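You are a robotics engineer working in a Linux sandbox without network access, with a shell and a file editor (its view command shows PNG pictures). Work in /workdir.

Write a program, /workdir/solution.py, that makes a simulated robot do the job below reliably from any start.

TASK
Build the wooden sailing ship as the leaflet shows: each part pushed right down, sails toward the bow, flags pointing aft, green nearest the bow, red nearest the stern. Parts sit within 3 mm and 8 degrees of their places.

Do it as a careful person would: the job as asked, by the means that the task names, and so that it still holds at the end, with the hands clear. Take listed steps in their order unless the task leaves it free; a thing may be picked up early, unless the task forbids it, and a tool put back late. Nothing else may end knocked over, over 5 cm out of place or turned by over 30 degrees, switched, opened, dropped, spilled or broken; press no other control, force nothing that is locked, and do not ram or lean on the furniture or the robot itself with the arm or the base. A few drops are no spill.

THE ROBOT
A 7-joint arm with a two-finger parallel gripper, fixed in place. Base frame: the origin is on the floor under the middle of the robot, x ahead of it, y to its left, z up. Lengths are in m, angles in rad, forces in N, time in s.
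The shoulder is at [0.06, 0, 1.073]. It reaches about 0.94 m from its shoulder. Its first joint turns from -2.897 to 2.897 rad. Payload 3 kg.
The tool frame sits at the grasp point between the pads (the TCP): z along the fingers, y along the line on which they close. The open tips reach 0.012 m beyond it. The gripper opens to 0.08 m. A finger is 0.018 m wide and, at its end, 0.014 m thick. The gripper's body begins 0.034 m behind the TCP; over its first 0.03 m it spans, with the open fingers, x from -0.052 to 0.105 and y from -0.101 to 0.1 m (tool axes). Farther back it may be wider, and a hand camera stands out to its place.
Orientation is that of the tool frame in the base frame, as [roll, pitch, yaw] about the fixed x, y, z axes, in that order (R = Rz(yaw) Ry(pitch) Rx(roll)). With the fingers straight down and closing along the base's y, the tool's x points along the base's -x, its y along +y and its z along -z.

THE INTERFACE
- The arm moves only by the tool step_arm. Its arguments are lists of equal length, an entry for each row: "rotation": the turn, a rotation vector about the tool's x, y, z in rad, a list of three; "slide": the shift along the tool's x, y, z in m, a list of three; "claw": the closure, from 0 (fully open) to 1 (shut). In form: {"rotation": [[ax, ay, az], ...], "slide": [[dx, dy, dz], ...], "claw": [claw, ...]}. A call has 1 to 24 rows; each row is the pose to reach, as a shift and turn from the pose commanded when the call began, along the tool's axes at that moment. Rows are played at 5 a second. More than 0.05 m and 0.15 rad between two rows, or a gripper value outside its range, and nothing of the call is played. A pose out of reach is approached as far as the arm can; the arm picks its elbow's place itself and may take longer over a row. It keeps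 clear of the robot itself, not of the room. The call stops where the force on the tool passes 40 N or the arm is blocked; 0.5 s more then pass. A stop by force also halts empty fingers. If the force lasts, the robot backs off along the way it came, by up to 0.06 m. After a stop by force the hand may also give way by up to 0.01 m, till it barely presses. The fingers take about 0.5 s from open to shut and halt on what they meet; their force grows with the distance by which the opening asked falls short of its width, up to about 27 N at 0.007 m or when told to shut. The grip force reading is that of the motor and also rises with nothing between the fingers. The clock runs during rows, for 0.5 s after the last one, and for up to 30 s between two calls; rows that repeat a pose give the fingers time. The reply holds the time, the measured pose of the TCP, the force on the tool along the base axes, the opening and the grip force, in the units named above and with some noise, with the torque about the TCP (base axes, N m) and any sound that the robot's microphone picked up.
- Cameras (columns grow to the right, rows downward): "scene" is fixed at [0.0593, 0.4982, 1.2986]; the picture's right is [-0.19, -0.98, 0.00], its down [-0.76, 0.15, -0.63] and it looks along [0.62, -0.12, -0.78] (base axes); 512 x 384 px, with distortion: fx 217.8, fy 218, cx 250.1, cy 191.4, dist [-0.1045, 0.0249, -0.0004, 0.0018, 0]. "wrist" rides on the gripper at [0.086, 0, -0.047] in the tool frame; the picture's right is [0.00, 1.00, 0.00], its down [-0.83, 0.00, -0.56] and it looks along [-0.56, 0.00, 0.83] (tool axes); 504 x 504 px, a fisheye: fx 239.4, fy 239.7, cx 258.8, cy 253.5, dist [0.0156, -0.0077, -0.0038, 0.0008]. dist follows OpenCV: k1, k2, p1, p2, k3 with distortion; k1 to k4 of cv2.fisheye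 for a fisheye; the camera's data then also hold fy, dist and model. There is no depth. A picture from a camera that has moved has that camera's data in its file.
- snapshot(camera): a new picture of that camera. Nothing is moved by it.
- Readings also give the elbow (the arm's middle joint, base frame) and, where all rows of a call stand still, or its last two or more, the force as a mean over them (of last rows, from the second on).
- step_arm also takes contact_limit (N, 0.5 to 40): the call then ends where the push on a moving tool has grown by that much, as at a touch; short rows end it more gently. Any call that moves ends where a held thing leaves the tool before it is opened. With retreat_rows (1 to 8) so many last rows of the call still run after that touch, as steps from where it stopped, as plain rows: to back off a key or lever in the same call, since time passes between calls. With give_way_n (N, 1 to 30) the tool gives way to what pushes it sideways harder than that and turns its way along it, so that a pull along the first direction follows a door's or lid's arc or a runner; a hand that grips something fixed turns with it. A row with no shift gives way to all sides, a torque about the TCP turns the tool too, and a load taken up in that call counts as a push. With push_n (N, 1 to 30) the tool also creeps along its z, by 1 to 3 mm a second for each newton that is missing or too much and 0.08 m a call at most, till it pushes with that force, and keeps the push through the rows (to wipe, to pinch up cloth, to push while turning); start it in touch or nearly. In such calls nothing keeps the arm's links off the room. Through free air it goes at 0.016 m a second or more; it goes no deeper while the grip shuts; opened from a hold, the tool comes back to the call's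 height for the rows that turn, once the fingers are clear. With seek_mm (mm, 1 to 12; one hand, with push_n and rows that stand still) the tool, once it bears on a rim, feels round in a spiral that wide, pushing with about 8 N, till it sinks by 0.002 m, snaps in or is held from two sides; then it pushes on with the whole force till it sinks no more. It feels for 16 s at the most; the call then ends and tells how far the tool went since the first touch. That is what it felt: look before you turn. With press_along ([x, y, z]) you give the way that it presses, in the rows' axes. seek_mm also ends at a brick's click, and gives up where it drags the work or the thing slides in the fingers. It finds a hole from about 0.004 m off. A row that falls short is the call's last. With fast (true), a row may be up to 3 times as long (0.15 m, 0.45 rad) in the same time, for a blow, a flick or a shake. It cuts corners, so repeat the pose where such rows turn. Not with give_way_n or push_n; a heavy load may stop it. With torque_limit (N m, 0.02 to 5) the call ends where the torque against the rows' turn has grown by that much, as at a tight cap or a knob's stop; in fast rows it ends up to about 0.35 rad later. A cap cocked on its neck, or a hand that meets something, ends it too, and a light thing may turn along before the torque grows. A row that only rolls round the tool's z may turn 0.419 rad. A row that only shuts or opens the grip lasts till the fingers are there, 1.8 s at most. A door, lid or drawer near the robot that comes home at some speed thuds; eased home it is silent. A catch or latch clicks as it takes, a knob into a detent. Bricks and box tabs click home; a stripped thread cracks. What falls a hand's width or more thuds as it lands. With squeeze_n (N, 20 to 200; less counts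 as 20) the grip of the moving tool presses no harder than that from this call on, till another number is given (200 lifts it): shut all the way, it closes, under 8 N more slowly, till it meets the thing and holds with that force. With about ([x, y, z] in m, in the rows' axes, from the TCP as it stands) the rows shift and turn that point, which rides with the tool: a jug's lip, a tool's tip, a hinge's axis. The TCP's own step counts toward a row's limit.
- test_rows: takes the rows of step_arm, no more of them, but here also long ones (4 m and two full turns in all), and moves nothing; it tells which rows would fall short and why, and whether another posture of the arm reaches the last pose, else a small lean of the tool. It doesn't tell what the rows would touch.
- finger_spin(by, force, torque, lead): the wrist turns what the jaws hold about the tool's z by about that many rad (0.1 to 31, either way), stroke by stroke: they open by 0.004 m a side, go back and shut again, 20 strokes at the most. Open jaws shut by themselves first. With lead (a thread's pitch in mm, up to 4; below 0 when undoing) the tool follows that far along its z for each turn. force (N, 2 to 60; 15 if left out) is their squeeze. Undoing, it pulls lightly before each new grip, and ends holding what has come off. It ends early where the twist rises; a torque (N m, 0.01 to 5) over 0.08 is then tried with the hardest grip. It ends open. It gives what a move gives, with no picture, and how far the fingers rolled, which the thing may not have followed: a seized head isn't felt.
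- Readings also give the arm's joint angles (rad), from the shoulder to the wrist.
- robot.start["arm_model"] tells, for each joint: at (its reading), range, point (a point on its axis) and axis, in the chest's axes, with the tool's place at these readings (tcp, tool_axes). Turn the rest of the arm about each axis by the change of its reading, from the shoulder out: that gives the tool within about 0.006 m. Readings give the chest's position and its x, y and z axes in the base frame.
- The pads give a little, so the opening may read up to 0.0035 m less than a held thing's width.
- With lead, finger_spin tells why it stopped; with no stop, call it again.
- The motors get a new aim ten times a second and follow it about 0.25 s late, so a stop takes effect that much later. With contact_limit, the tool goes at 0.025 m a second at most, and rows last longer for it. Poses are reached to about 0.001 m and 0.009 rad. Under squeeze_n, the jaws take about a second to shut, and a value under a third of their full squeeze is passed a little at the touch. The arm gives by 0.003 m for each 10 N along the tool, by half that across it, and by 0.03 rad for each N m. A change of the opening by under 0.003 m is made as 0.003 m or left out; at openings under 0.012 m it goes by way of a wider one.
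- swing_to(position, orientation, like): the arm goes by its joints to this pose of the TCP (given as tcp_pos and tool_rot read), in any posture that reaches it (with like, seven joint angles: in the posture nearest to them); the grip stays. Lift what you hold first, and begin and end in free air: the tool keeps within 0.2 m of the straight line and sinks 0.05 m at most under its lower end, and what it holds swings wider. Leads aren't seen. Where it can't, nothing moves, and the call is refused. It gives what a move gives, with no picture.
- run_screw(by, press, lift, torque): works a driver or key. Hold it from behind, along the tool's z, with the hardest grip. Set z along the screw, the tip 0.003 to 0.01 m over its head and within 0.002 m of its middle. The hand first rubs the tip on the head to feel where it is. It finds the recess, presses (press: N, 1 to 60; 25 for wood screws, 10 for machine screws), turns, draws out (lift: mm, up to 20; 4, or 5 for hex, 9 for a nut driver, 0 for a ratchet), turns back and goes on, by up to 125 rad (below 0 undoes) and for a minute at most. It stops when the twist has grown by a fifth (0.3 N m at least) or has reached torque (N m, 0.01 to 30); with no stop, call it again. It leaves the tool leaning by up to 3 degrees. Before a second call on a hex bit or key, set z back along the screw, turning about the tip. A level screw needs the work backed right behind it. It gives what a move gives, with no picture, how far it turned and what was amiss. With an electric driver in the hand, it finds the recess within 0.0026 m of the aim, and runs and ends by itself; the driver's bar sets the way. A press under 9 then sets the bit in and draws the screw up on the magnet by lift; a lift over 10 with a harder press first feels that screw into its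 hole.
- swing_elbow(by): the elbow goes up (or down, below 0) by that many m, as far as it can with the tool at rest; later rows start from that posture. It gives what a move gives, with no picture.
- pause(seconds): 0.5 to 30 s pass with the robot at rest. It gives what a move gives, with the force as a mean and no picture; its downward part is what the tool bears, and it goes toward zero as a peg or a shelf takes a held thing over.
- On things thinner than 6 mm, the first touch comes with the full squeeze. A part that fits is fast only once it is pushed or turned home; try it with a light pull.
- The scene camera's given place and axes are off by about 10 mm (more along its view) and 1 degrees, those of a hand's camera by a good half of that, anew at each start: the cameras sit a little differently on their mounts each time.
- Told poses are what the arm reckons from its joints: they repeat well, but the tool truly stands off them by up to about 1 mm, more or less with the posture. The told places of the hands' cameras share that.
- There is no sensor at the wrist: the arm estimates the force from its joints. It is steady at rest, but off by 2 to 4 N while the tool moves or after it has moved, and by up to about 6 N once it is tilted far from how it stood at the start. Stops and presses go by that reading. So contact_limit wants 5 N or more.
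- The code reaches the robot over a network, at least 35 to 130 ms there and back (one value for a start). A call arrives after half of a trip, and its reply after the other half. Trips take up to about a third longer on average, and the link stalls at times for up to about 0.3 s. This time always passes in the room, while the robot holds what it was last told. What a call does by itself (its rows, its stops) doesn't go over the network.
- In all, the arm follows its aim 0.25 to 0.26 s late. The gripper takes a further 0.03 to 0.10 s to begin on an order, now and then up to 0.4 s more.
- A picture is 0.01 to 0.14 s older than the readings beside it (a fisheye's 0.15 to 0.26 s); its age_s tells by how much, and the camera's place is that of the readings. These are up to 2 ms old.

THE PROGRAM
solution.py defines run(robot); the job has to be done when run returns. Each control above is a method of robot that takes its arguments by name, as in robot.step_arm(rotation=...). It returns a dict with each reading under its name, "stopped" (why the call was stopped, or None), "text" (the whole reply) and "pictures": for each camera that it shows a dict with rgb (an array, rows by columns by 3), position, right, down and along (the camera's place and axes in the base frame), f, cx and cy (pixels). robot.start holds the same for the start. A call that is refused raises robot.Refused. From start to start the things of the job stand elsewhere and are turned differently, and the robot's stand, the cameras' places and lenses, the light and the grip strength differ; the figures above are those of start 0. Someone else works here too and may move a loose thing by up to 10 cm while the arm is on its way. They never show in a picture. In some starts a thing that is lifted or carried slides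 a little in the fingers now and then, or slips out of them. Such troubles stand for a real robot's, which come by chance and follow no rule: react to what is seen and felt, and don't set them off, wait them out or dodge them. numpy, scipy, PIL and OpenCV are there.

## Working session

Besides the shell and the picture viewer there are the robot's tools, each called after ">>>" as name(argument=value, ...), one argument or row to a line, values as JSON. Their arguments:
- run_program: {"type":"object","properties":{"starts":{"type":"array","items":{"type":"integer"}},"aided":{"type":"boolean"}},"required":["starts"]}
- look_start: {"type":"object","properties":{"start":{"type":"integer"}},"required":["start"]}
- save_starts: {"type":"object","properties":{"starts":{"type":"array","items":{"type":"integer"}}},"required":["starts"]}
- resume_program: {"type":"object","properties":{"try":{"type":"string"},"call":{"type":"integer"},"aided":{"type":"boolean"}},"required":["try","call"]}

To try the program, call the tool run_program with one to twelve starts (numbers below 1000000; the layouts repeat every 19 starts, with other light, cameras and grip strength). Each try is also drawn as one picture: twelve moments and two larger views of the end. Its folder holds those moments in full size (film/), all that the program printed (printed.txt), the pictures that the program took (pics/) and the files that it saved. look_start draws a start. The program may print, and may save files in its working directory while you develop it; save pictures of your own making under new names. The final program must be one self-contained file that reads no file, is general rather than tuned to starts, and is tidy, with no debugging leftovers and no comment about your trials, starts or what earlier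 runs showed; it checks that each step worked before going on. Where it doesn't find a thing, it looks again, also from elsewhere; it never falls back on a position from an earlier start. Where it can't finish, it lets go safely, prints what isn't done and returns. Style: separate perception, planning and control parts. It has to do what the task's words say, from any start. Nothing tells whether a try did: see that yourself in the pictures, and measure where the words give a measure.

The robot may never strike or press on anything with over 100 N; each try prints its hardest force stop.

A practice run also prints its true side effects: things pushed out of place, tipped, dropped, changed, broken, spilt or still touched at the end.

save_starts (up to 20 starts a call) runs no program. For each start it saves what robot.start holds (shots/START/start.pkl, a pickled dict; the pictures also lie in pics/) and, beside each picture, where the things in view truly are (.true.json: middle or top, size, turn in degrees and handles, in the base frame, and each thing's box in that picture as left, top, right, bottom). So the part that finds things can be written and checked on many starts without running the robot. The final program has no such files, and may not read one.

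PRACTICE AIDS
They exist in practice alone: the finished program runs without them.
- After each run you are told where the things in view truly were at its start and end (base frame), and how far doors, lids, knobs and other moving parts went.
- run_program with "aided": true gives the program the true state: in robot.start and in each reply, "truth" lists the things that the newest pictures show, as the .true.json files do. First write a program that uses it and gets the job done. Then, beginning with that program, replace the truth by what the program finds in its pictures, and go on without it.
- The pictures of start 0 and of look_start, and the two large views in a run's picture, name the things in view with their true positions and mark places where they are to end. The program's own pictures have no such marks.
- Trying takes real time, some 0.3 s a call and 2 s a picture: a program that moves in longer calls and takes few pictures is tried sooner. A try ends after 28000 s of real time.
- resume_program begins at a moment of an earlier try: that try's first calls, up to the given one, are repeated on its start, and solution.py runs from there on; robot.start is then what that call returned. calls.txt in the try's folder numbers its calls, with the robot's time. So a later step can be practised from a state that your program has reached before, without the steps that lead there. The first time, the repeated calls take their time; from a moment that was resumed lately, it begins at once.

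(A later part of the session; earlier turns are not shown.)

```bash
cd /workdir && ls && ls src dev && wc -l src/* && cat dev/both.sh && cat dev/t_plan.py && cat dev/build.py && cat dev/dbg.py
```

```text
dev
pics
runs
shots
solution.py
src
start0
tmp
dev:
base.py
both.sh
build.py
cal.pkl
common.py
data.py
dbg.py
e1.py
e2.py
e3.py
e4.py
e5.py
ed.py
hist.py
lg.py
m2.py
m_hull.py
m_parts.py
near.py
ps.py
rl.py
room.pkl
sets.pkl
show_found.py
t.py
t_find.py
t_kin.py
t_plan.py
view.py
why.py

src:
a_geom.py
b2_parts.py
b3_kinds.py
b_shape.py
c_cam.py
d_fit.py
e2_room.py
e3_track.py
e_find.py
f_kin.py
g_grasp.py
h_plan.py
i_moves.py
j_arm.py
k_look.py
l_job.py
    91 src/a_geom.py
   131 src/b2_parts.py
   100 src/b3_kinds.py
   184 src/b_shape.py
   134 src/c_cam.py
   107 src/d_fit.py
   128 src/e2_room.py
   117 src/e3_track.py
   281 src/e_find.py
    94 src/f_kin.py
   217 src/g_grasp.py
   236 src/h_plan.py
   163 src/i_moves.py
   132 src/j_arm.py
   246 src/k_look.py
   315 src/l_job.py
  2676 total
#!/bin/bash
export OMP_NUM_THREADS=1 OPENBLAS_NUM_THREADS=1 MALLOC_TRIM_THRESHOLD_=1000000000 MALLOC_MMAP_THRESHOLD_=1000000000
s=$1; shift
python $s "range(0,19,2)" "$@" > /workdir/tmp/o1 2>&1 & python $s "range(1,19,2)" "$@" > /workdir/tmp/o2 2>&1; wait; cat /workdir/tmp/o1 /workdir/tmp/o2
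import sys; sys.path.insert(0,'/workdir/dev')
from data import *
def scene_of(k):
    m,h,b,l=pickle.load(open('/workdir/dev/room.pkl','rb'))[k]
    sc=Scene(); sc.bench=b; sc.hull=Thing(HULL,h); F=found(k)
    sc.clutter=pickle.load(open(f'/workdir/tmp/clutter_{k}.pkl','rb')); sc.add([Thing(LEAFLET,l)]+F)
    for f in sc.loose:
        if f.pose[2,2]>0.99 and abs(f.lowest-.74)<.004: f.pose=upright(f.pose)
    r,s=RUN[k]; st=pickle.load(open(f'/workdir/runs/{r:03d}_start{s}/views.pkl','rb'))['start']
    return sc,Planner(Kinematics(st),sc)
def desc(f):
    a,r=np.degrees(np.arctan2(-f.pose[2,0],f.pose[2,2])),np.degrees(np.arcsin(np.clip(f.pose[2,1],-1,1)))
    return f.kind.name+('' if abs(a)+abs(r)<8 else ' a%d r%d'%(a,r))
def simulate(k):
    sc,P=scene_of(k); t=time.time(); out=[]; n=0
    for step in STEPS:
        for it in range(14):
            seats=[s for s in step if s not in sc.seated]
            if not seats: break
            t1=time.time(); m=P.precaution(seats); tag='pre'
            if not m.thing: m=P.next_move([(f,s) for s in seats for f in sc.loose if f.kind is s.kind]); tag='aside'
            if not m.thing: out.append('FAIL '+seats[0].name+str([desc(f) for f in sc.loose if f.kind is seats[0].kind])); sc.loose=[f for f in sc.loose if f.kind is not seats[0].kind]; break
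            f=m.thing; d=desc(f); n+=1
            if m.direct:
                sc.remove(f); sc.seated[m.seat]=Thing(f.kind,P.seat_poses(m.seat)[0])
                if m.cost>3.5: out.append('%s direct %.1f'%(d,m.cost))
            elif m.stance.width==0:
                f.pose=come_to_rest(f.kind,rolling(f)[-1],f.kind.rests[on_its_foot(f.kind)][0]); out.append('nudge %s %.1f'%(d,m.cost))
            else:
                sc.remove(f); st,at=P.lay_down(f.kind,m.stance.grasp,m.seat)
                if st is None: out.append('NOLAY '+d); continue
                f.pose=at; sc.add([f]); out.append('%s %s w%.0f->%s %.1f t%.0f'%('regrasp' if m.seat else tag,d,m.stance.width*1e3,desc(f)[len(f.kind.name):],m.cost,time.time()-t1))
        for s in step: sc.seated.setdefault(s,Thing(s.kind,P.seat_poses(s)[0]))
    print(k,'t%.0f'%(time.time()-t),n,'; '.join(out),flush=True)
if __name__=='__main__':
  for k in eval(sys.argv[1]): simulate(k)
import sys,glob,pickle,base64,zlib,re
ORDER=['a_geom','b_shape','b2_parts','b3_kinds','c_cam','d_fit','e_find','e2_room','e3_track','f_kin','g_grasp','h_plan','i_moves','j_arm','k_look','l_job']
def source(): return '\n\n\n'.join(open(f'/workdir/src/{f}.py').read().strip('\n') for f in ORDER)+'\n'
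if __name__=='__main__':
    s=source()
    if sys.argv[1:2]==['final']:
        s=''.join(l for l in s.splitlines(True) if not l.rstrip().endswith('#DBG')).replace('          scout.survey()','        scout.survey()')
    else:
        res='None'
        if len(sys.argv)>2:
            d=pickle.load(open(glob.glob(f'/workdir/runs/{sys.argv[1]}*/state.pkl')[0],'rb'))
            st=[x for x in d['states'] if x['call']==int(sys.argv[2])][0]
            res='pickle.loads(zlib.decompress(base64.b64decode(%r)))'%base64.b64encode(zlib.compress(pickle.dumps(dict(state=st,start=d['start']))))
        s+=open('/workdir/dev/dbg.py').read()+'\nimport zlib, base64\nRESUME = '+res+'\n'
    compile(s,'solution.py','exec'); open('/workdir/solution.py','w').write(s); print(len(s.splitlines()),'lines')

import resource, os, pickle, time, traceback
np.set_printoptions(suppress=True, linewidth=200)
DEV = dict(calls=0, pics=[], truth=[], states=[], clock=0.0, file=open("log.txt", "w"))


def show(T):
    return "[%s|%s]" % (" ".join("%.1f" % x for x in T[:3, 3] * 1e3), " ".join("%.1f" % x for x in turn_vector(T[:3, :3]) / DEG))


def log(*words):
    print("%4.0f c%d p%d" % (DEV["clock"], DEV["calls"], len(DEV["pics"])), *words, file=DEV["file"], flush=True)


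def desc(f):
    a, r = np.degrees(np.arctan2(-f.pose[2, 0], f.pose[2, 2])), np.degrees(np.arcsin(np.clip(f.pose[2, 1], -1, 1)))
    return f.kind.name + ("" if abs(a) + abs(r) < 8 else " a%d r%d" % (a, r)) + "@%.0f,%.0f" % tuple(f.middle[:2] * 1e3)


def sound(reply):
    DEV["clock"] = reply.get("time_s", DEV["clock"])
    for line in reply["text"].split("\n"):
        if any(w in line for w in ("sound", "heard", "short", "thud", "click")):
            log("  SAYS", line[:200])


def keep(arm, reply):
    DEV["truth"] = reply.get("truth") or []
    DEV["pics"].append(dict(call=DEV["calls"], tool=arm.tool, opening=arm.opening, truth=DEV["truth"], joints=arm.joints))


def off_truth(thing):
    same = [t for t in DEV["truth"] if thing.kind.name in t["name"]]
    if not same:
        return ""
    t = min(same, key=lambda t: np.linalg.norm(thing.middle - t["centre"]))
    if np.linalg.norm(thing.middle - t["centre"]) > 0.04:
        return "T?"
    return "T(%s) y%.0f t%s/%.0f" % (" ".join("%.0f" % x for x in (np.array(t["centre"]) - thing.middle) * 1e3), (t["yaw"] - heading(thing.pose[:3, 0]) / DEG + 180) % 360 - 180, t["tilt"], np.arccos(min(1, thing.pose[2, 2])) / DEG)


class Counted:
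    def __init__(self, robot):
        self.robot, self.start, self.Refused = robot, robot.start, robot.Refused

    def __getattr__(self, name):
        def call(**kw):
            reply = getattr(self.robot, name)(**kw)
            DEV["calls"] += 1
            return reply
        return call


def checkpoint(b):
    sc = b.scene
    if sc.hull is None:
        return
    pack = lambda things: [(t.kind.name, t.pose) for t in things]
    DEV["states"].append(dict(call=DEV["calls"], bench=sc.bench, hull=sc.hull.pose, things=pack(sc.fixtures + sc.loose), clutter=sc.clutter, failures=list(sc.failures),
                              seated={s.name: t.pose for s, t in sc.seated.items()}, mount_error=View.mount_error, mount=b.arm.mount, aim=b.arm.aim, closure=b.arm.closure,
                              suspects=list(b.scout.suspects), holding=bool(b.scout.hold)))
    pickle.dump(dict(states=DEV["states"], pics=DEV["pics"], start=DEV["start"]), open("state.pkl", "wb"))
    log("checkpoint cpu %.0f mem %d" % (time.process_time(), resource.getrusage(0).ru_maxrss / 1024))


def resume(b):
    if RESUME is None:
        return False
    s, sc = RESUME["state"], b.scene
    kinds = {k.name: k for k in RACKS + PARTS + [LEAFLET]}
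    sc.bench, sc.hull, sc.failures = s["bench"], Thing(HULL, s["hull"]), s["failures"]
    sc.add([Thing(kinds[n], p) for n, p in s["things"]])
    sc.clutter = s["clutter"]
    sc.seated.update({seat: Thing(seat.kind, s["seated"][seat.name]) for seats in STEPS for seat in seats if seat.name in s["seated"]})
    View.mount_error, b.arm.mount, b.arm.aim, b.arm.closure, b.scout.suspects = s["mount_error"], s["mount"], s["aim"], s["closure"], s["suspects"]
    return True


real_run = run


def run(robot):
    robot = Counted(robot)
    if RESUME is not None:
        robot.start = {**RESUME["start"], **{k: v for k, v in robot.start.items() if k != "pictures"}, "arm_model": RESUME["start"]["arm_model"]}
        DEV["calls"] = RESUME["state"]["call"]
    DEV["start"] = {k: v for k, v in robot.start.items() if k != "pictures"}
    DEV["start"]["pictures"] = {"wrist": {k: v for k, v in robot.start["pictures"]["wrist"].items() if k != "rgb"}}
    log(os.getcwd(), os.cpu_count(), os.path.exists("/workdir/src"))
    try:
        real_run(robot)
    except Exception:
        log(traceback.format_exc())
        print(traceback.format_exc()[-600:])
```

```bash
cd /workdir && cat src/l_job.py
```

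```text
# =============================================================================
# Control: the job
# =============================================================================

class Builder:
    ABOVE = 35 * MM  # how far over a part the hand has a last look
    MISSES = np.array([(0, 0), (0, 0), (1, 0), (-1, 0), (2, 0), (-2, 0), (0, 1), (0, -1)]) * 1.2 * MM

    def __init__(self, robot):
        self.arm, self.scene, kin = Arm(robot), Scene(), Kinematics(robot.start)
        self.scout, self.planner = Scout(self.arm, kin, self.scene), Planner(kin, self.scene)
        self.prepared, self.uncovered, self.hunts = set(), [], 0

    def empty_seats(self):
        """The empty seats of the leaflet's first step that is not done."""
        return next(filter(None, ([seat for seat in seats if seat not in self.scene.seated] for seats in STEPS)), [])

    def build(self):
        scout = self.scout
        if not resume(self):  #DBG
          scout.survey()
        for _ in range(110):
            try:
                checkpoint(self)  #DBG
                if scout.hold:
                    self.lay_down()
                elif scout.suspects:
                    scout.search_suspects()
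                elif self.empty_seats():
                    self.advance(self.empty_seats())
                elif self.inspect():
                    return
            except Trouble as trouble:
                log("TROUBLE", trouble)  #DBG
                self.recover()
        raise Stuck("too much went wrong")

    def advance(self, seats):
        """Makes one move toward filling the seats."""
        move = NO_MOVE if seats[0] in self.prepared else self.planner.precaution(seats)
        if not move.thing:
            self.prepared.update(seats)
            move = self.planner.next_move([(thing, seat) for seat in seats for thing in self.scene.loose if thing.kind is seat.kind])
        if move.thing:
            self.make(move)
        else:
            self.hunt()

    def hunt(self):
        """Looks for a part that is lacking: under a fallen sail, or else all over the bench."""
        self.hunts += 1
        if self.hunts > 6:
            raise Stuck("a part could not be found or taken")
        fallen = [thing for thing in self.scene.loose if thing.kind in SAILS and thing.pose[2, 2] < 0.98 and thing not in self.uncovered]
        move = self.planner.next_move([(thing, None) for thing in fallen]) if fallen and self.hunts > 1 else NO_MOVE
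        if move.thing:
            self.scout.suspects.append(move.thing.middle)
            self.make(move)
        else:
            self.scene.failures.clear()
            self.scout.search_everywhere()

    def inspect(self):
        """Looks the finished ship over; tells whether all its parts are in their places."""
        views = self.scout.around(self.scene.hull.middle, 0.3)
        self.scout.follow_ship(views)
        self.scout.audit_seats(views)
        return not self.empty_seats()

    def recover(self):
        arm, scout = self.arm, self.scout
        if scout.hold and not arm.loaded:
            scout.hold = None
            scout.suspects.append(arm.tool[:3, 3])

    def leave(self):
        """Puts down what the hand still holds and takes the hand away."""
        with contextlib.suppress(Trouble, Stuck):
            if self.scout.hold:
                self.lay_down()
        with contextlib.suppress(Trouble):
            self.scout.travel(self.scout.camera_at(0.42 * level(heading(self.arm.tool[:3, 3])) + 1.13 * EZ, heading(self.arm.tool[:3, 3]), 68 * DEG))

    def make(self, move):
        log("MOVE", desc(move.thing), "->", move.seat and move.seat.name, "direct" if move.direct else "", "%.1f" % move.cost, "w%.0f tilt %.0f" % (move.stance.width / MM, np.arccos(min(1, -move.stance.tool[2, 2])) / DEG))  #DBG
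        with self.attempt(move.stance):
            stance, views = self.approach(move)
            if stance is None:
                return
            if stance.width == 0:
                return self.tip(move.thing, stance)
            self.take(move.thing, stance, views)
        hold = self.scout.hold
        for _ in range(4):
            stance = move.seat and hold.square and self.planner.seat_site(move.seat, hold.grasp).stance(0)
            if not stance or not (move.direct or stance.cost < MOVE_COST):
                break
            with self.attempt(stance):
                if self.insert(move.seat, stance):
                    return
        self.lay_down(move.seat)

    @contextlib.contextmanager
    def attempt(self, stance):
        """Notes the stance if things go wrong in it, so that another is chosen next time."""
        try:
            yield
        except Trouble:
            self.scene.failures.append(stance.tool)
            raise

    def approach(self, move):
        """Looks at the part from above. Returns the stance for it as it truly lies, None if the move is off, and the views."""
        thing, scout = move.thing, self.scout
        self.arm.set_opening(self.arm.FULL_OPENING)
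        views = scout.both_sides(shifted(move.stance.tool, move.stance.way + 2 * self.ABOVE * EZ))
        if not views:
            raise Trouble("the part is out of reach")
        seen = refitted(thing, views, self.scene.things, scout.rng)
        log("  seen %.2f" % seen.merit, show(inverse(thing.pose) @ seen.pose), off_truth(seen))  #DBG
        if seen.merit < 0.3:
            scout.lose(thing)
            return None, views
        before, thing.pose = thing.pose, squared(thing.kind, seen.pose)
        apart, angle = gap(before, thing.pose)
        if not scout.audit(views, thing.middle) or apart > 6 * MM or angle > 12 * DEG:
            return None, views
        stance = self.planner.pick_site(thing, grasps=move.stance.grasp).stance(0)
        return (stance if stance and stance.cost < move.stance.cost + 1.5 else None), views

    def come_down(self, stance, goal):
        """Brings the hand over a pose near the stance, and down to it."""
        arm, kin = self.arm, self.scout.kin
        if not self.scout.travel(goal):
            raise Trouble("the place is out of reach")
        if self.scene.obstacles().link_room(kin.links(kin.solve([stance.tool], arm.joints, steps=8)[0]))[0] < -0.1:
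            raise Trouble("the arm would touch something")
        if not arm.loaded:
            arm.set_opening(stance.width and stance.width + 2 * PAD_GAP)
        arm.creep(goal)

    def way_out(self, stance):
        return stance.way if stance.way.any() else self.ABOVE * EZ

    def withdraw(self, stance):
        self.arm.move(shifted(self.arm.tool, self.way_out(stance)), self.arm.GENTLE)

    def look_again(self, thing, views):
        """Adds a view of the part to the others and refines its pose; tells whether it is still there."""
        scout = self.scout
        views.append(self.arm.look())
        if scout.clear_views(thing, views[-1:], 0.5) and scout.sighting(thing, views[-1:]).merit < 0.15:
            scout.lose(thing)
            return False
        seen = refitted(thing, views, self.scene.things)
        log("  again %.2f" % seen.merit, show(inverse(thing.pose) @ seen.pose))  #DBG
        if gap(seen.pose, thing.pose)[0] < 3 * MM:
            thing.pose = squared(thing.kind, seen.pose)
        return True

    def take(self, thing, stance, views):
        arm, scene, scout = self.arm, self.scene, self.scout
        self.come_down(stance, shifted(stance.tool, self.way_out(stance)))
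        if not self.look_again(thing, views):
            raise Trouble("the part is gone")
        goal = thing.pose @ stance.grasp.poses[0]
        arrived = arm.feel([goal], 8) or gap(arm.tool, goal)[0] < 2 * MM
        if arrived:
            arm.move(goal)
            arrived = self.look_again(thing, views)
        if arrived:
            arm.shut()
        if not arrived or arm.empty:
            log("  miss", arrived, arm.opening, show(inverse(goal) @ arm.tool), arm.joints)  #DBG
            arm.open(stance.width + 2 * PAD_GAP)
            self.withdraw(stance)
            raise Trouble("the fingers missed the part")
        scene.remove(thing)
        scout.hold, arm.loaded = Hold(thing, views[-1]), True
        scout.hold.pinch(arm.look(), scene.things)
        arm.move(shifted(arm.tool, 0.02 * EZ), arm.SLOW)
        arm.move(shifted(arm.tool, 0.02 * EZ), arm.GENTLE)
        view = arm.look()
        if abs(arm.opening - scout.hold.opening) > MM:
            scout.hold.pinch(view, scene.things)
        scout.hold.follow(view)
        log("  held %.2f" % scout.hold.merits[-1], "square" if scout.hold.square else "askew", show(scout.hold.at @ stance.grasp.poses[0]), off_truth(scout.hold.body(arm.tool)))  #DBG

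    def tip(self, sail, stance):
        """Rolls an upturned sail onto its foot with the shut fingers."""
        path = min((tipping_path(sail, side) for side in (1, -1)), key=lambda path: gap(path[0], stance.tool)[1])
        self.come_down(stance, path[0])
        self.arm.feel(path[1:], 7)
        log("  tipped", show(inverse(path[-1]) @ self.arm.tool), self.arm.reply["force"])  #DBG
        self.scene.failures.append(stance.tool)
        self.withdraw(stance)
        sail.pose = come_to_rest(sail.kind, rolling(sail)[-1], sail.kind.rests[on_its_foot(sail.kind)][0])
        self.confirm(sail)

    def confirm(self, thing):
        """Looks whether a part has come to rest where it should."""
        scout = self.scout
        views = scout.both_sides(shifted(self.arm.tool, self.ABOVE * EZ))
        seen = refitted(thing, views, self.scene.things, scout.rng)
        log("  laid", desc(seen), "%.2f" % seen.merit, show(inverse(thing.pose) @ seen.pose), off_truth(seen))  #DBG
        if seen.merit < 0.5:
            scout.lose(thing)
        else:
            thing.pose = squared(thing.kind, seen.pose)

    def lay_down(self, seat=None):
        arm, scene, scout = self.arm, self.scene, self.scout
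        hold = scout.hold
        for last_try in (False, False, True):
            stance, rest = self.planner.lay_down(hold.kind, hold.grasp, seat)
            if stance is None:
                raise Stuck("there is no room to put a part down")
            scout.travel(shifted(stance.tool, self.ABOVE * EZ))
            if not scout.audit([scout.look()], rest[:3, 3]):
                scout.search_suspects()
            elif last_try or self.as_planned(stance):
                break
        with self.attempt(stance):
            self.come_down(stance, shifted(stance.tool, 0.015 * EZ))
        arm.feel([shifted(stance.tool, -0.5 * MM * EZ)], 5)
        self.let_go(stance)
        thing = Thing(hold.kind, rest)
        scene.add([thing])
        self.uncovered.append(thing)
        self.confirm(thing)

    def as_planned(self, stance):
        """Whether the part is still held as it was when the stance was planned."""
        apart, angle = gap(stance.grasp.poses[0], inverse(self.scout.hold.at))
        return apart < 1.5 * MM and angle < 3 * DEG

    def let_go(self, stance):
        self.arm.open(self.scout.hold.opening + 2 * PAD_GAP)
        self.scout.hold = None
        self.withdraw(stance)

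    def seat_goal(self, seat, place, views):
        """The tool's pose with the held part right down at its place in the hull's frame, going by what the seat is on."""
        scene = self.scene
        base = scene.seated.get(seat.base, scene.hull)
        seen = Thing(base.kind, base.pose)
        spread = (1.5 * MM, 1.5 * MM, MM, 0.005, 0.005, 0.005) if seat.base else (MM, MM, 0.5 * MM, 0.001, 0.001, 0.01)
        support = fit(seen, views, neighbours(base, self.scout.screens(views[-1], base)), (4, 3, 2), spread)
        log("  base %.2f" % support, show(inverse(base.pose) @ seen.pose), "held %.2f" % self.scout.hold.merits[-1], off_truth(self.scout.hold.body(self.arm.tool)))  #DBG
        return (seen.pose @ inverse(base.pose) if support > 0.25 else np.eye(4)) @ scene.hull.pose @ place @ inverse(self.scout.hold.at)

    def insert(self, seat, stance):
        """Puts the held part into the seat. Returns False if things have changed so that it needs another stance."""
        arm, scene, scout = self.arm, self.scene, self.scout
        place = min(seat.poses, key=lambda T: gap(scene.hull.pose @ T, stance.part)[1])
        views = scout.both_sides(shifted(stance.tool, (seat.depth + self.ABOVE) * EZ))
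        if not views or not scout.follow_ship(views) or not self.as_planned(stance):
            return False
        goal = self.seat_goal(seat, place, views)
        if max(scout.hold.merits[-3:]) < 0.35:
            raise Trouble("it is not clear how the part is held")
        self.come_down(stance, shifted(goal, (seat.depth + 0.009) * EZ))
        sideways = unit(stance.tool[:3, 1] * (1, 1, 0))
        for miss in self.MISSES:
            view = scout.look()
            if not self.as_planned(stance):
                return False
            goal = self.seat_goal(seat, place, views + [view])
            if self.press(shifted(goal, miss[0] * np.cross(sideways, EZ) + miss[1] * sideways), seat.depth):
                break
            arm.move(shifted(goal, (seat.depth + 0.012) * EZ), arm.GENTLE)
        else:
            raise Trouble("the part does not go in")
        part = Thing(seat.kind, scene.hull.pose @ place)
        scene.fill(seat, part)
        self.hunts = 0
        self.let_go(stance)
        views = scout.both_sides(shifted(arm.tool, self.ABOVE * EZ))
        log("  SEATED", seat.name)  #DBG
        if views and scout.follow_ship(views) and not scout.sits(part, views):
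            scout.suspects.append(part.middle)
        return True

    def press(self, goal, depth):
        """Lowers the part, and once it has entered pushes it right down; tells whether it went there."""
        arm, aim = self.arm, self.arm.corrected(goal)
        for height, gain in ((6.5, 0.8), (4.5, 0.5), (2.5, 0.33)):
            arm.follow([shifted(aim, (depth + height * MM) * EZ)], arm.STEADY)
            aim = between(aim, arm.corrected(goal), gain)
            DEV["hover"] = DEV.get("hover", []) + [((arm.tool @ self.scout.hold.at - goal @ self.scout.hold.at)[:2, 3] / MM).round(1)]  #DBG
        for force in (6, 14):
            arm.play(arm.rows([shifted(aim, -(2 + force / 2) * MM * EZ)], arm.SLOW), contact_limit=force)
            aim, short = arm.corrected(goal), arm.tool[2, 3] - goal[2, 3]
            log("  press", force, "short %.1f" % (short / MM), *DEV.pop("hover", []), ((arm.tool @ self.scout.hold.at - goal @ self.scout.hold.at)[:2, 3] / MM).round(1), arm.reply["force"])  #DBG
            if short < -(1 + force / 2) * MM:
                raise Trouble("the part has passed its seat")
            if short > depth - 3 * MM:
                break
        arm.ease_off()
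        return short < 3 * MM


def run(robot):
    builder = Builder(robot)
    try:
        builder.build()
    except Stuck as reason:
        print(f"Stopped, as {reason}.")
    finally:  #DBG
        checkpoint(builder)  #DBG
    builder.leave()
    undone = [seat.name for seats in STEPS for seat in seats if seat not in builder.scene.seated]
    print("Not fitted: " + ", ".join(undone) if undone else "The ship is built.")
```

```bash
cd /workdir && (time bash dev/both.sh dev/t_plan.py) > tmp/plan_all2.txt 2>&1; cat tmp/plan_all2.txt
```

```text
Still running in the background as job /tmp/bash_jobs.1000/ec20e462d993 (pid 5330).
```

```bash
cd /workdir && cat src/j_arm.py src/k_look.py
```

```text
# =============================================================================
# Control: the arm
# =============================================================================

class Trouble(Exception):
    """Something did not go as planned."""


class FellShort(Trouble):
    """The arm did not come to where it was sent."""


class Stuck(Exception):
    """The job cannot be finished."""


class Arm:
    """Moves the tool. Rows count from the commanded pose, which is therefore kept track of as aim."""

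    FULL_OPENING = 0.08
    FAST, STEADY, GENTLE, SLOW = 0.045, 0.02, 0.01, 0.005  # lengths of rows

    def __init__(self, robot):
        self.robot = robot
        self.read(robot.start)
        self.aim, self.closure = self.tool, 1 - min(self.opening / self.FULL_OPENING, 1)
        self.mount = inverse(self.tool) @ camera_pose(robot.start["pictures"]["wrist"])
        self.loaded = False

    def read(self, reply):
        self.tool = pose(Rotation.from_euler("xyz", reply["tool_rot"]).as_matrix(), reply["tcp_pos"])
        self.joints, self.opening = np.array(reply["joint angles"]), reply["gripper_width"]
        self.force = np.linalg.norm(reply["force"])
        self.reply = reply  #DBG

    def play(self, poses, **options):
        """Goes through the poses; tells whether it came to the last one without being stopped."""
        for first in range(0, len(poses), 20):
            some = np.array(poses[first:first + 20])
            rows = inverse(self.aim) @ some
            reply = self.robot.step_arm(rotation=turn_vector(rows[:, :3, :3]).tolist(), slide=rows[:, :3, 3].tolist(),
                                        claw=[self.closure] * len(rows), **options)
            self.read(reply)
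            sound(reply)  #DBG
            if reply["stopped"] and "as much as was asked" not in reply["stopped"]: log("STOP", reply["stopped"], show(self.tool))  #DBG
            self.aim = self.tool if reply["stopped"] else some[-1]
            if self.loaded and self.empty:
                self.loaded = False
                raise Trouble("the part slipped out of the fingers")
            if reply["stopped"]:
                return False
        return True

    @property
    def empty(self):
        return self.opening < 0.4 * MM

    def rows(self, poses, step):
        """Evenly spaced rows from the commanded pose through these poses."""
        poses = [self.aim, *poses]
        times = np.cumsum([0] + [max(apart / step, angle / 0.135) + 1e-6 for apart, angle in map(gap, poses, poses[1:])])
        places = np.interp(np.linspace(0, times[-1], int(times[-1]) + 2)[1:], times, np.arange(len(poses)))
        return [between(poses[k], poses[k + 1], place - k) for place in places for k in [min(int(place), len(poses) - 2)]]

    def follow(self, poses, step):
        """Moves through free air along the poses and comes to rest."""
        if not self.play(self.rows(poses, step) + [poses[-1]] * (2 if step > self.STEADY else 1)):
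            raise Trouble("the arm was stopped on its way")
        if self.misses(3 * MM) and self.force > 10:
            log("BLOCKED", show(inverse(self.aim) @ self.tool), self.joints, self.reply["force"])  #DBG
            self.play(self.rows([shifted(self.tool, 0.02 * EZ)], self.GENTLE))
            raise Trouble("the hand met something")
        if self.misses(6 * MM):
            log("  lag", show(inverse(self.aim) @ self.tool))  #DBG
            self.play([self.aim] * 3)
        if self.misses(3 * MM):
            if self.misses(5 * MM): log("SHORT", show(inverse(self.aim) @ self.tool), self.joints, self.reply["force"])  #DBG
            far, self.aim = self.misses(10 * MM), self.tool
            if far:
                raise FellShort("the arm fell short")

    def misses(self, limit):
        apart, angle = gap(self.aim, self.tool)
        return max(apart, 0.12 * angle) > limit

    def corrected(self, goal):
        """The pose to command so that the tool truly comes to a goal nearby."""
        return goal @ inverse(self.tool) @ self.aim

    def move(self, goal, step=STEADY):
        self.follow([self.corrected(goal)], step)

    def feel(self, poses, force, step=SLOW):
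        """Moves slowly through the poses, but stops where it meets this force; tells whether it came to the last."""
        return self.play(self.rows([self.corrected(at) for at in poses], step), contact_limit=force)

    def creep(self, goal):
        """Moves in among things, where it should touch nothing."""
        if not self.feel([goal], 9, self.STEADY) and gap(self.tool, goal)[0] > 2 * MM:
            log("TOUCH", show(inverse(goal) @ self.tool), self.joints, self.reply["force"])  #DBG
            self.move(shifted(self.tool, 0.01 * EZ), self.GENTLE)
            raise Trouble("something is in the way")

    def ease_off(self):
        """Stops pushing."""
        self.play([self.tool] * 2)

    def set_opening(self, width):
        """The fingers go to this width with the next move."""
        self.closure = 1 - min(width / self.FULL_OPENING, 1)

    def open(self, width):
        self.loaded = False
        self.set_opening(width)
        self.play([self.aim] * 2)

    def shut(self):
        self.set_opening(0)
        self.play([self.aim] * 3)

    def raise_elbow(self):
        self.read(self.robot.swing_elbow(by=0.2))
        self.aim = self.tool

    def look(self):
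        reply = self.robot.snapshot(camera="wrist")
        picture = reply["pictures"]["wrist"]
        self.tool = camera_pose(picture) @ inverse(self.mount)
        keep(self, reply)  #DBG
        return View(picture, self.tool, self.opening)


# =============================================================================
# Control: going places and looking
# =============================================================================

class Scout:
    """Takes the hand over the things on the bench, and keeps the scene up to date with what the camera shows."""

    def __init__(self, arm, kin, scene):
        self.arm, self.kin, self.scene = arm, kin, scene
        self.rng = np.random.default_rng(0)
        self.hold = None
        self.suspects = []  # places near which a thing has gone missing

    def travel(self, goal):
        """Takes the hand to the goal, or as near above it as is safe; tells whether that is within reach."""
        arm, obstacles = self.arm, self.scene.obstacles(more=self.scene.as_seated(self.scene.ever_filled))
        for last_try in (False, True):
            poses = route(self.kin, obstacles, arm.aim, arm.joints, goal, self.hold and self.hold.body())
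            if poses is None:
                return False
            if gap(poses[0], arm.aim)[0] > 2 * MM:
                arm.move(poses[0])
            if last_try or self.kin.elbow_sag(arm.joints) > 0.02:
                log("  elbow", arm.joints)  #DBG
                arm.raise_elbow()
            try:
                arm.follow(poses, arm.FAST)
                return True
            except FellShort:
                if last_try:
                    return False

    def look(self):
        view = self.arm.look()
        if self.hold:
            self.hold.follow(view)
        return view

    def tour(self, goals):
        return [self.look() for goal in goals if self.travel(goal)]

    def camera_at(self, eye, yaw, dip):
        """The tool's pose in which the camera is at the eye and looks toward yaw, down by dip."""
        along, right = level(yaw) * np.cos(dip) - EZ * np.sin(dip), level(yaw + np.pi / 2)
        return pose(np.array([right, np.cross(along, right), along]).T, eye) @ inverse(self.arm.mount)

    def within_reach(self, eye, reach=0.68):
        outward = (eye - self.kin.shoulder) * (1, 1, 0)
        return eye - unit(outward) * max(0, np.linalg.norm(outward) - reach)

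    def both_sides(self, tool):
        """Views from either side of a pose of the tool, or from the pose itself where those are out of reach."""
        side = 0.04 * unit(tool[:3, 1] * (1, 1, 0))
        side *= np.sign((self.arm.tool[:3, 3] - tool[:3, 3]) @ side) or 1
        views = self.tour([shifted(tool, side), shifted(tool, -side)])
        return views if len(views) == 2 else views + self.tour([tool])

    def around(self, centre, height=0.21):
        """Views of a place from all sides."""
        yaw = heading(centre - self.kin.shoulder)
        places = [(-0.14, 0), (-0.05, 0.12), (0.08, 0.08), (0, 0), (0.08, -0.08), (-0.05, -0.12)]
        eyes = [self.within_reach((*centre[:2], BENCH_Z + height) + turn(EZ * yaw) @ (x, y, 0), 0.72) for x, y in places]
        return self.tour(self.camera_at(eye, yaw, np.clip(np.arctan2(height, (centre - eye) @ level(yaw)), 56 * DEG, 80 * DEG)) for eye in eyes)

    def overview(self, angles):
        """Views from high above, in these directions from the robot."""
        angles = sorted(angles, reverse=heading(self.arm.tool[:3, 3]) > np.mean(angles))
        return self.tour(self.camera_at(0.42 * level(angle) + 1.13 * EZ, angle, 68 * DEG) for angle in angles)

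    def find_ship(self):
        """Finds the bench and the hull, and from the hull how the camera sits on the hand."""
        scene = self.scene
        for angles in ((0, 40, 80), (100, 60, 20, -20), (-40, 10, 50, 120)):
            views = self.overview(np.multiply(angles, DEG))
            scene.bench = find_bench(views, self.rng)
            scene.hull = find_hull(views, scene.bench, self.rng)
            if scene.hull:
                along, across, _ = apply(inverse(scene.bench), scene.hull.pose[:3, 3])
                scene.fixtures = [Thing(LEAFLET, scene.bench @ pose(None, (along + x, across + 0.11, 0))) for x in (-0.2, 0.2)]
                View.mount_error = np.eye(4)
                support = calibrate_on(scene.hull, self.tour(self.hull_viewpoints()), self.rng)
                log("hull %.2f" % support, show(scene.hull.pose), show(View.mount_error))  #DBG
                if support > 0.6:
                    return
        raise Stuck("the hull was not found")

    def hull_viewpoints(self):
        for yaw, dip, x in ((-90, 65, -0.03), (-45, 75, 0.02), (0, 56, -0.03), (0, 80, 0.04), (45, 75, -0.07), (90, 65, 0), (135, 60, 0), (180, 55, 0)):
            yaw, dip = heading(self.scene.bench[:3, 1]) + yaw * DEG, dip * DEG
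            eye = apply(self.scene.hull.pose, (x, 0, 0.076)) - 0.19 * (level(yaw) * np.cos(dip) - EZ * np.sin(dip))
            yield self.camera_at(eye, yaw, dip)

    def sweep(self, shift=0.0):
        """Views of the whole work place, in three rows along the bench."""
        bench = self.scene.bench
        middle, facing = apply(inverse(bench), self.scene.hull.middle)[0], heading(bench[:3, 1])
        places = middle + shift + np.linspace(0.48, -0.48, 7) * (np.sign(apply(inverse(bench), self.arm.tool[:3, 3])[0] - middle) or 1)
        goals = []
        for across, height, dip in ((0.26, 0.28, 66), (0.11, 0.28, 66), (-0.04, 0.23, 56)):
            for eye in (self.within_reach(apply(bench, (along, across, height))) for along in places):
                goals.append(self.camera_at(eye, facing + np.clip(heading(eye) - facing, -0.5, 0.5) / 2, dip * DEG))
            places = places[::-1]
        return self.tour(goals)

    def survey(self):
        """Finds everything on the bench."""
        scene = self.scene
        self.find_ship()
        views = self.sweep()
        self.follow_ship(nearest_views(views, scene.hull.middle, 4))
        leaflet = find_leaflet(views, scene.bench, scene.hull, self.rng)
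        scene.fixtures = [leaflet] if leaflet else scene.fixtures
        volume = self.discover(views, apply(scene.bench, (apply(inverse(scene.bench), scene.hull.middle)[0], 0.26, 0)), (0.66, 0.33))
        scene.clutter = find_clutter(volume, scene.things)

    def discover(self, views, centre, reach, on_deck=False):
        """Looks for the things that are lacking, so far to either side of the centre, along and across the bench."""
        scene = self.scene
        middle = apply(inverse(scene.bench), centre)[:2]
        low, high = np.maximum(middle - reach, (-9, -0.066)), np.maximum(middle + reach, (-9, 0.1))
        volume = Volume(scene.bench, (*low, 0), (*high, 0.3 if on_deck else 0.15), views, [] if on_deck else scene.ship)
        for thing in scene.things:
            volume.erase(thing)
        found = find_things(volume, scene.lacking(), views, scene.things, self.rng)
        for thing in found:
            if thing.kind in PARTS:
                thing.pose = squared(thing.kind, refitted(thing, nearest_views(views, thing.middle, 6), scene.things + found).pose)
        scene.add(found)
        log("found", [desc(t) for t in found] if len(found) < 5 else len(found), "lacking", [k.name for k in scene.lacking()])  #DBG
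        return volume

    def search(self, centre):
        """Looks round a place for what has been moved or has fallen."""
        log("search", centre)  #DBG
        views = self.around(centre)
        self.audit(views, centre)
        if np.linalg.norm((self.scene.hull.middle - centre)[:2]) < 0.3 and self.follow_ship(views):
            self.audit_seats(views)
        self.suspects = [place for place in self.suspects if np.linalg.norm((place - centre)[:2]) > 0.06]
        for on_deck in (False, True):
            if self.scene.lacking() and (not on_deck or self.scene.hull.clearance(np.array([[*centre[:2], BENCH_Z + 0.05]]))[0] < 0.12):
                self.discover(views, centre, (0.18, 0.18), on_deck)

    def search_suspects(self):
        for _ in range(len(self.suspects)):
            if self.suspects:
                self.search(self.suspects.pop())

    def search_everywhere(self):
        scene = self.scene
        views = self.sweep(self.rng.uniform(-0.08, 0.08))
        self.audit(views, scene.hull.middle, np.inf)
        self.follow_ship(nearest_views(views, scene.hull.middle, 4))
        self.audit_seats(views)
        self.discover(views, apply(scene.bench, (apply(inverse(scene.bench), scene.hull.middle)[0], 0.26, 0)), (0.7, 0.33))

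    def lose(self, thing):
        self.scene.remove(thing)
        self.suspects.append(thing.middle)

    def screens(self, view, thing):
        """Whatever may hide the thing in the view."""
        return [other for other in self.scene.things if other is not thing] + ([self.hold.body(view.tool)] if self.hold else [])

    def clear_views(self, thing, views, share=0.7):
        return [view for view in nearest_views(views, thing.middle, 4) if np.linalg.norm(view.eye - thing.middle) < 0.33
                and share_in_view(thing, view, neighbours(thing, self.screens(view, thing), 0.12)) > share]

    def sighting(self, thing, views, spread=(2 * MM,) * 3 + (0.05,) * 3, reaches=(5, 3, 2)):
        """The thing as the views show it near where it is believed to be."""
        return settle(Thing(thing.kind, thing.pose), views, self.screens(views[-1], thing), reaches, spread)

    def audit(self, views, centre, reach=0.22):
        """Checks that the things near a place are still where they were; tells whether they all are."""
        present = np.linalg.norm((self.scene.hull.middle - centre)[:2]) > reach + 0.1 or self.follow_ship(views, False)
        for thing in self.scene.loose + self.scene.fixtures:
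            if thing.kind is not LEAFLET and np.linalg.norm((thing.middle - centre)[:2]) < reach and (clear := self.clear_views(thing, views)):
                merit = self.sighting(thing, clear).merit
                if merit < 0.35: log("  audit", desc(thing), "%.2f" % merit, len(clear), "%.2f" % np.linalg.norm(clear[0].eye - thing.middle))  #DBG
                if merit < 0.15:
                    self.lose(thing)
                    present = False
        return present

    def sits(self, part, views):
        """Whether the views agree with a part of the ship being in its place."""
        seen = self.sighting(part, views)
        apart, angle = gap(seen.pose, part.pose)
        log("  sits", desc(part), "%.2f" % seen.merit, len(views), show(inverse(part.pose) @ seen.pose), off_truth(part))  #DBG
        return seen.merit > 0.13 and (seen.merit < 0.5 or apart < 7 * MM and angle < 12 * DEG)

    def audit_seats(self, views):
        """Checks which seats are filled, as far as the views show them. What bears a part that sits must sit too."""
        scene, bearing, seats = self.scene, set(), list(itertools.chain(*STEPS))
        for seat in filter(scene.seated.get, seats[::-1]):
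            part = scene.seated[seat]
            clear = [] if seat in bearing else self.clear_views(part, views)
            if seat in bearing or len(clear) > 1 and self.sits(part, clear):
                bearing.add(seat.base)
            elif len(clear) > 1:
                log("UNSEAT", seat.name)  #DBG
                scene.unseat(seat)
                self.suspects.append(part.middle)
        for seat in seats:
            if seat not in scene.seated and scene.lacking()[seat.kind] and (seat.base is None or seat.base in scene.seated):
                for part in (Thing(seat.kind, scene.hull.pose @ T) for T in seat.poses):
                    least = 0.35 if seat in scene.ever_filled else 0.55
                    if (clear := self.clear_views(part, views, 0.4)) and self.sighting(part, clear).merit > least and self.sits(part, clear):
                        scene.fill(seat, part)
                        break

    def follow_ship(self, views, closely=True):
        """Tells whether the ship is still where it was, and finds it anew if not. Close views also refine its pose."""
        scene = self.scene
        views = [view for view in views if share_in_view(scene.hull, view, []) > 0.4]
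        if not views:
            return True
        hull = self.sighting(scene.hull, views, (2 * MM,) * 3 + (0.02,) * 3)
        apart, angle = gap(hull.pose, scene.hull.pose)
        if hull.merit < 0.45 or apart > 2 * MM: log("  hull %.2f" % hull.merit, closely, show(inverse(scene.hull.pose) @ hull.pose))  #DBG
        if hull.merit < 0.3 or apart > 6 * MM:
            return self.find_ship_again()
        if closely:
            scene.move_ship(hull.pose)
        return True

    def find_ship_again(self):
        """Looks for the ship from high above; tells whether it has stayed where it was."""
        scene, before = self.scene, self.scene.hull.pose
        views = self.overview(heading(scene.hull.middle) + np.array([-25, 0, 25]) * DEG)
        rough = find_hull(views, scene.bench, self.rng, before)
        tried = []
        for start in [before] + [rough.pose] * bool(rough):
            for _ in range(2):
                scene.move_ship(start)
                tried.append(self.sighting(scene.hull, views, (0.01,) * 3 + (0.05,) * 3, (8, 5, 3, 2)))
                start = tried[-1].pose
        hull = max(tried, key=lambda thing: thing.merit)
        log("  hull again", ["%.2f" % t.merit for t in tried], show(inverse(before) @ hull.pose))  #DBG
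        scene.move_ship(hull.pose if hull.merit > 0.35 else before)
        if hull.merit <= 0.35:
            raise Trouble("the hull is not to be seen")
        apart, angle = gap(hull.pose, before)
        return apart < 6 * MM and angle < 2 * DEG
```

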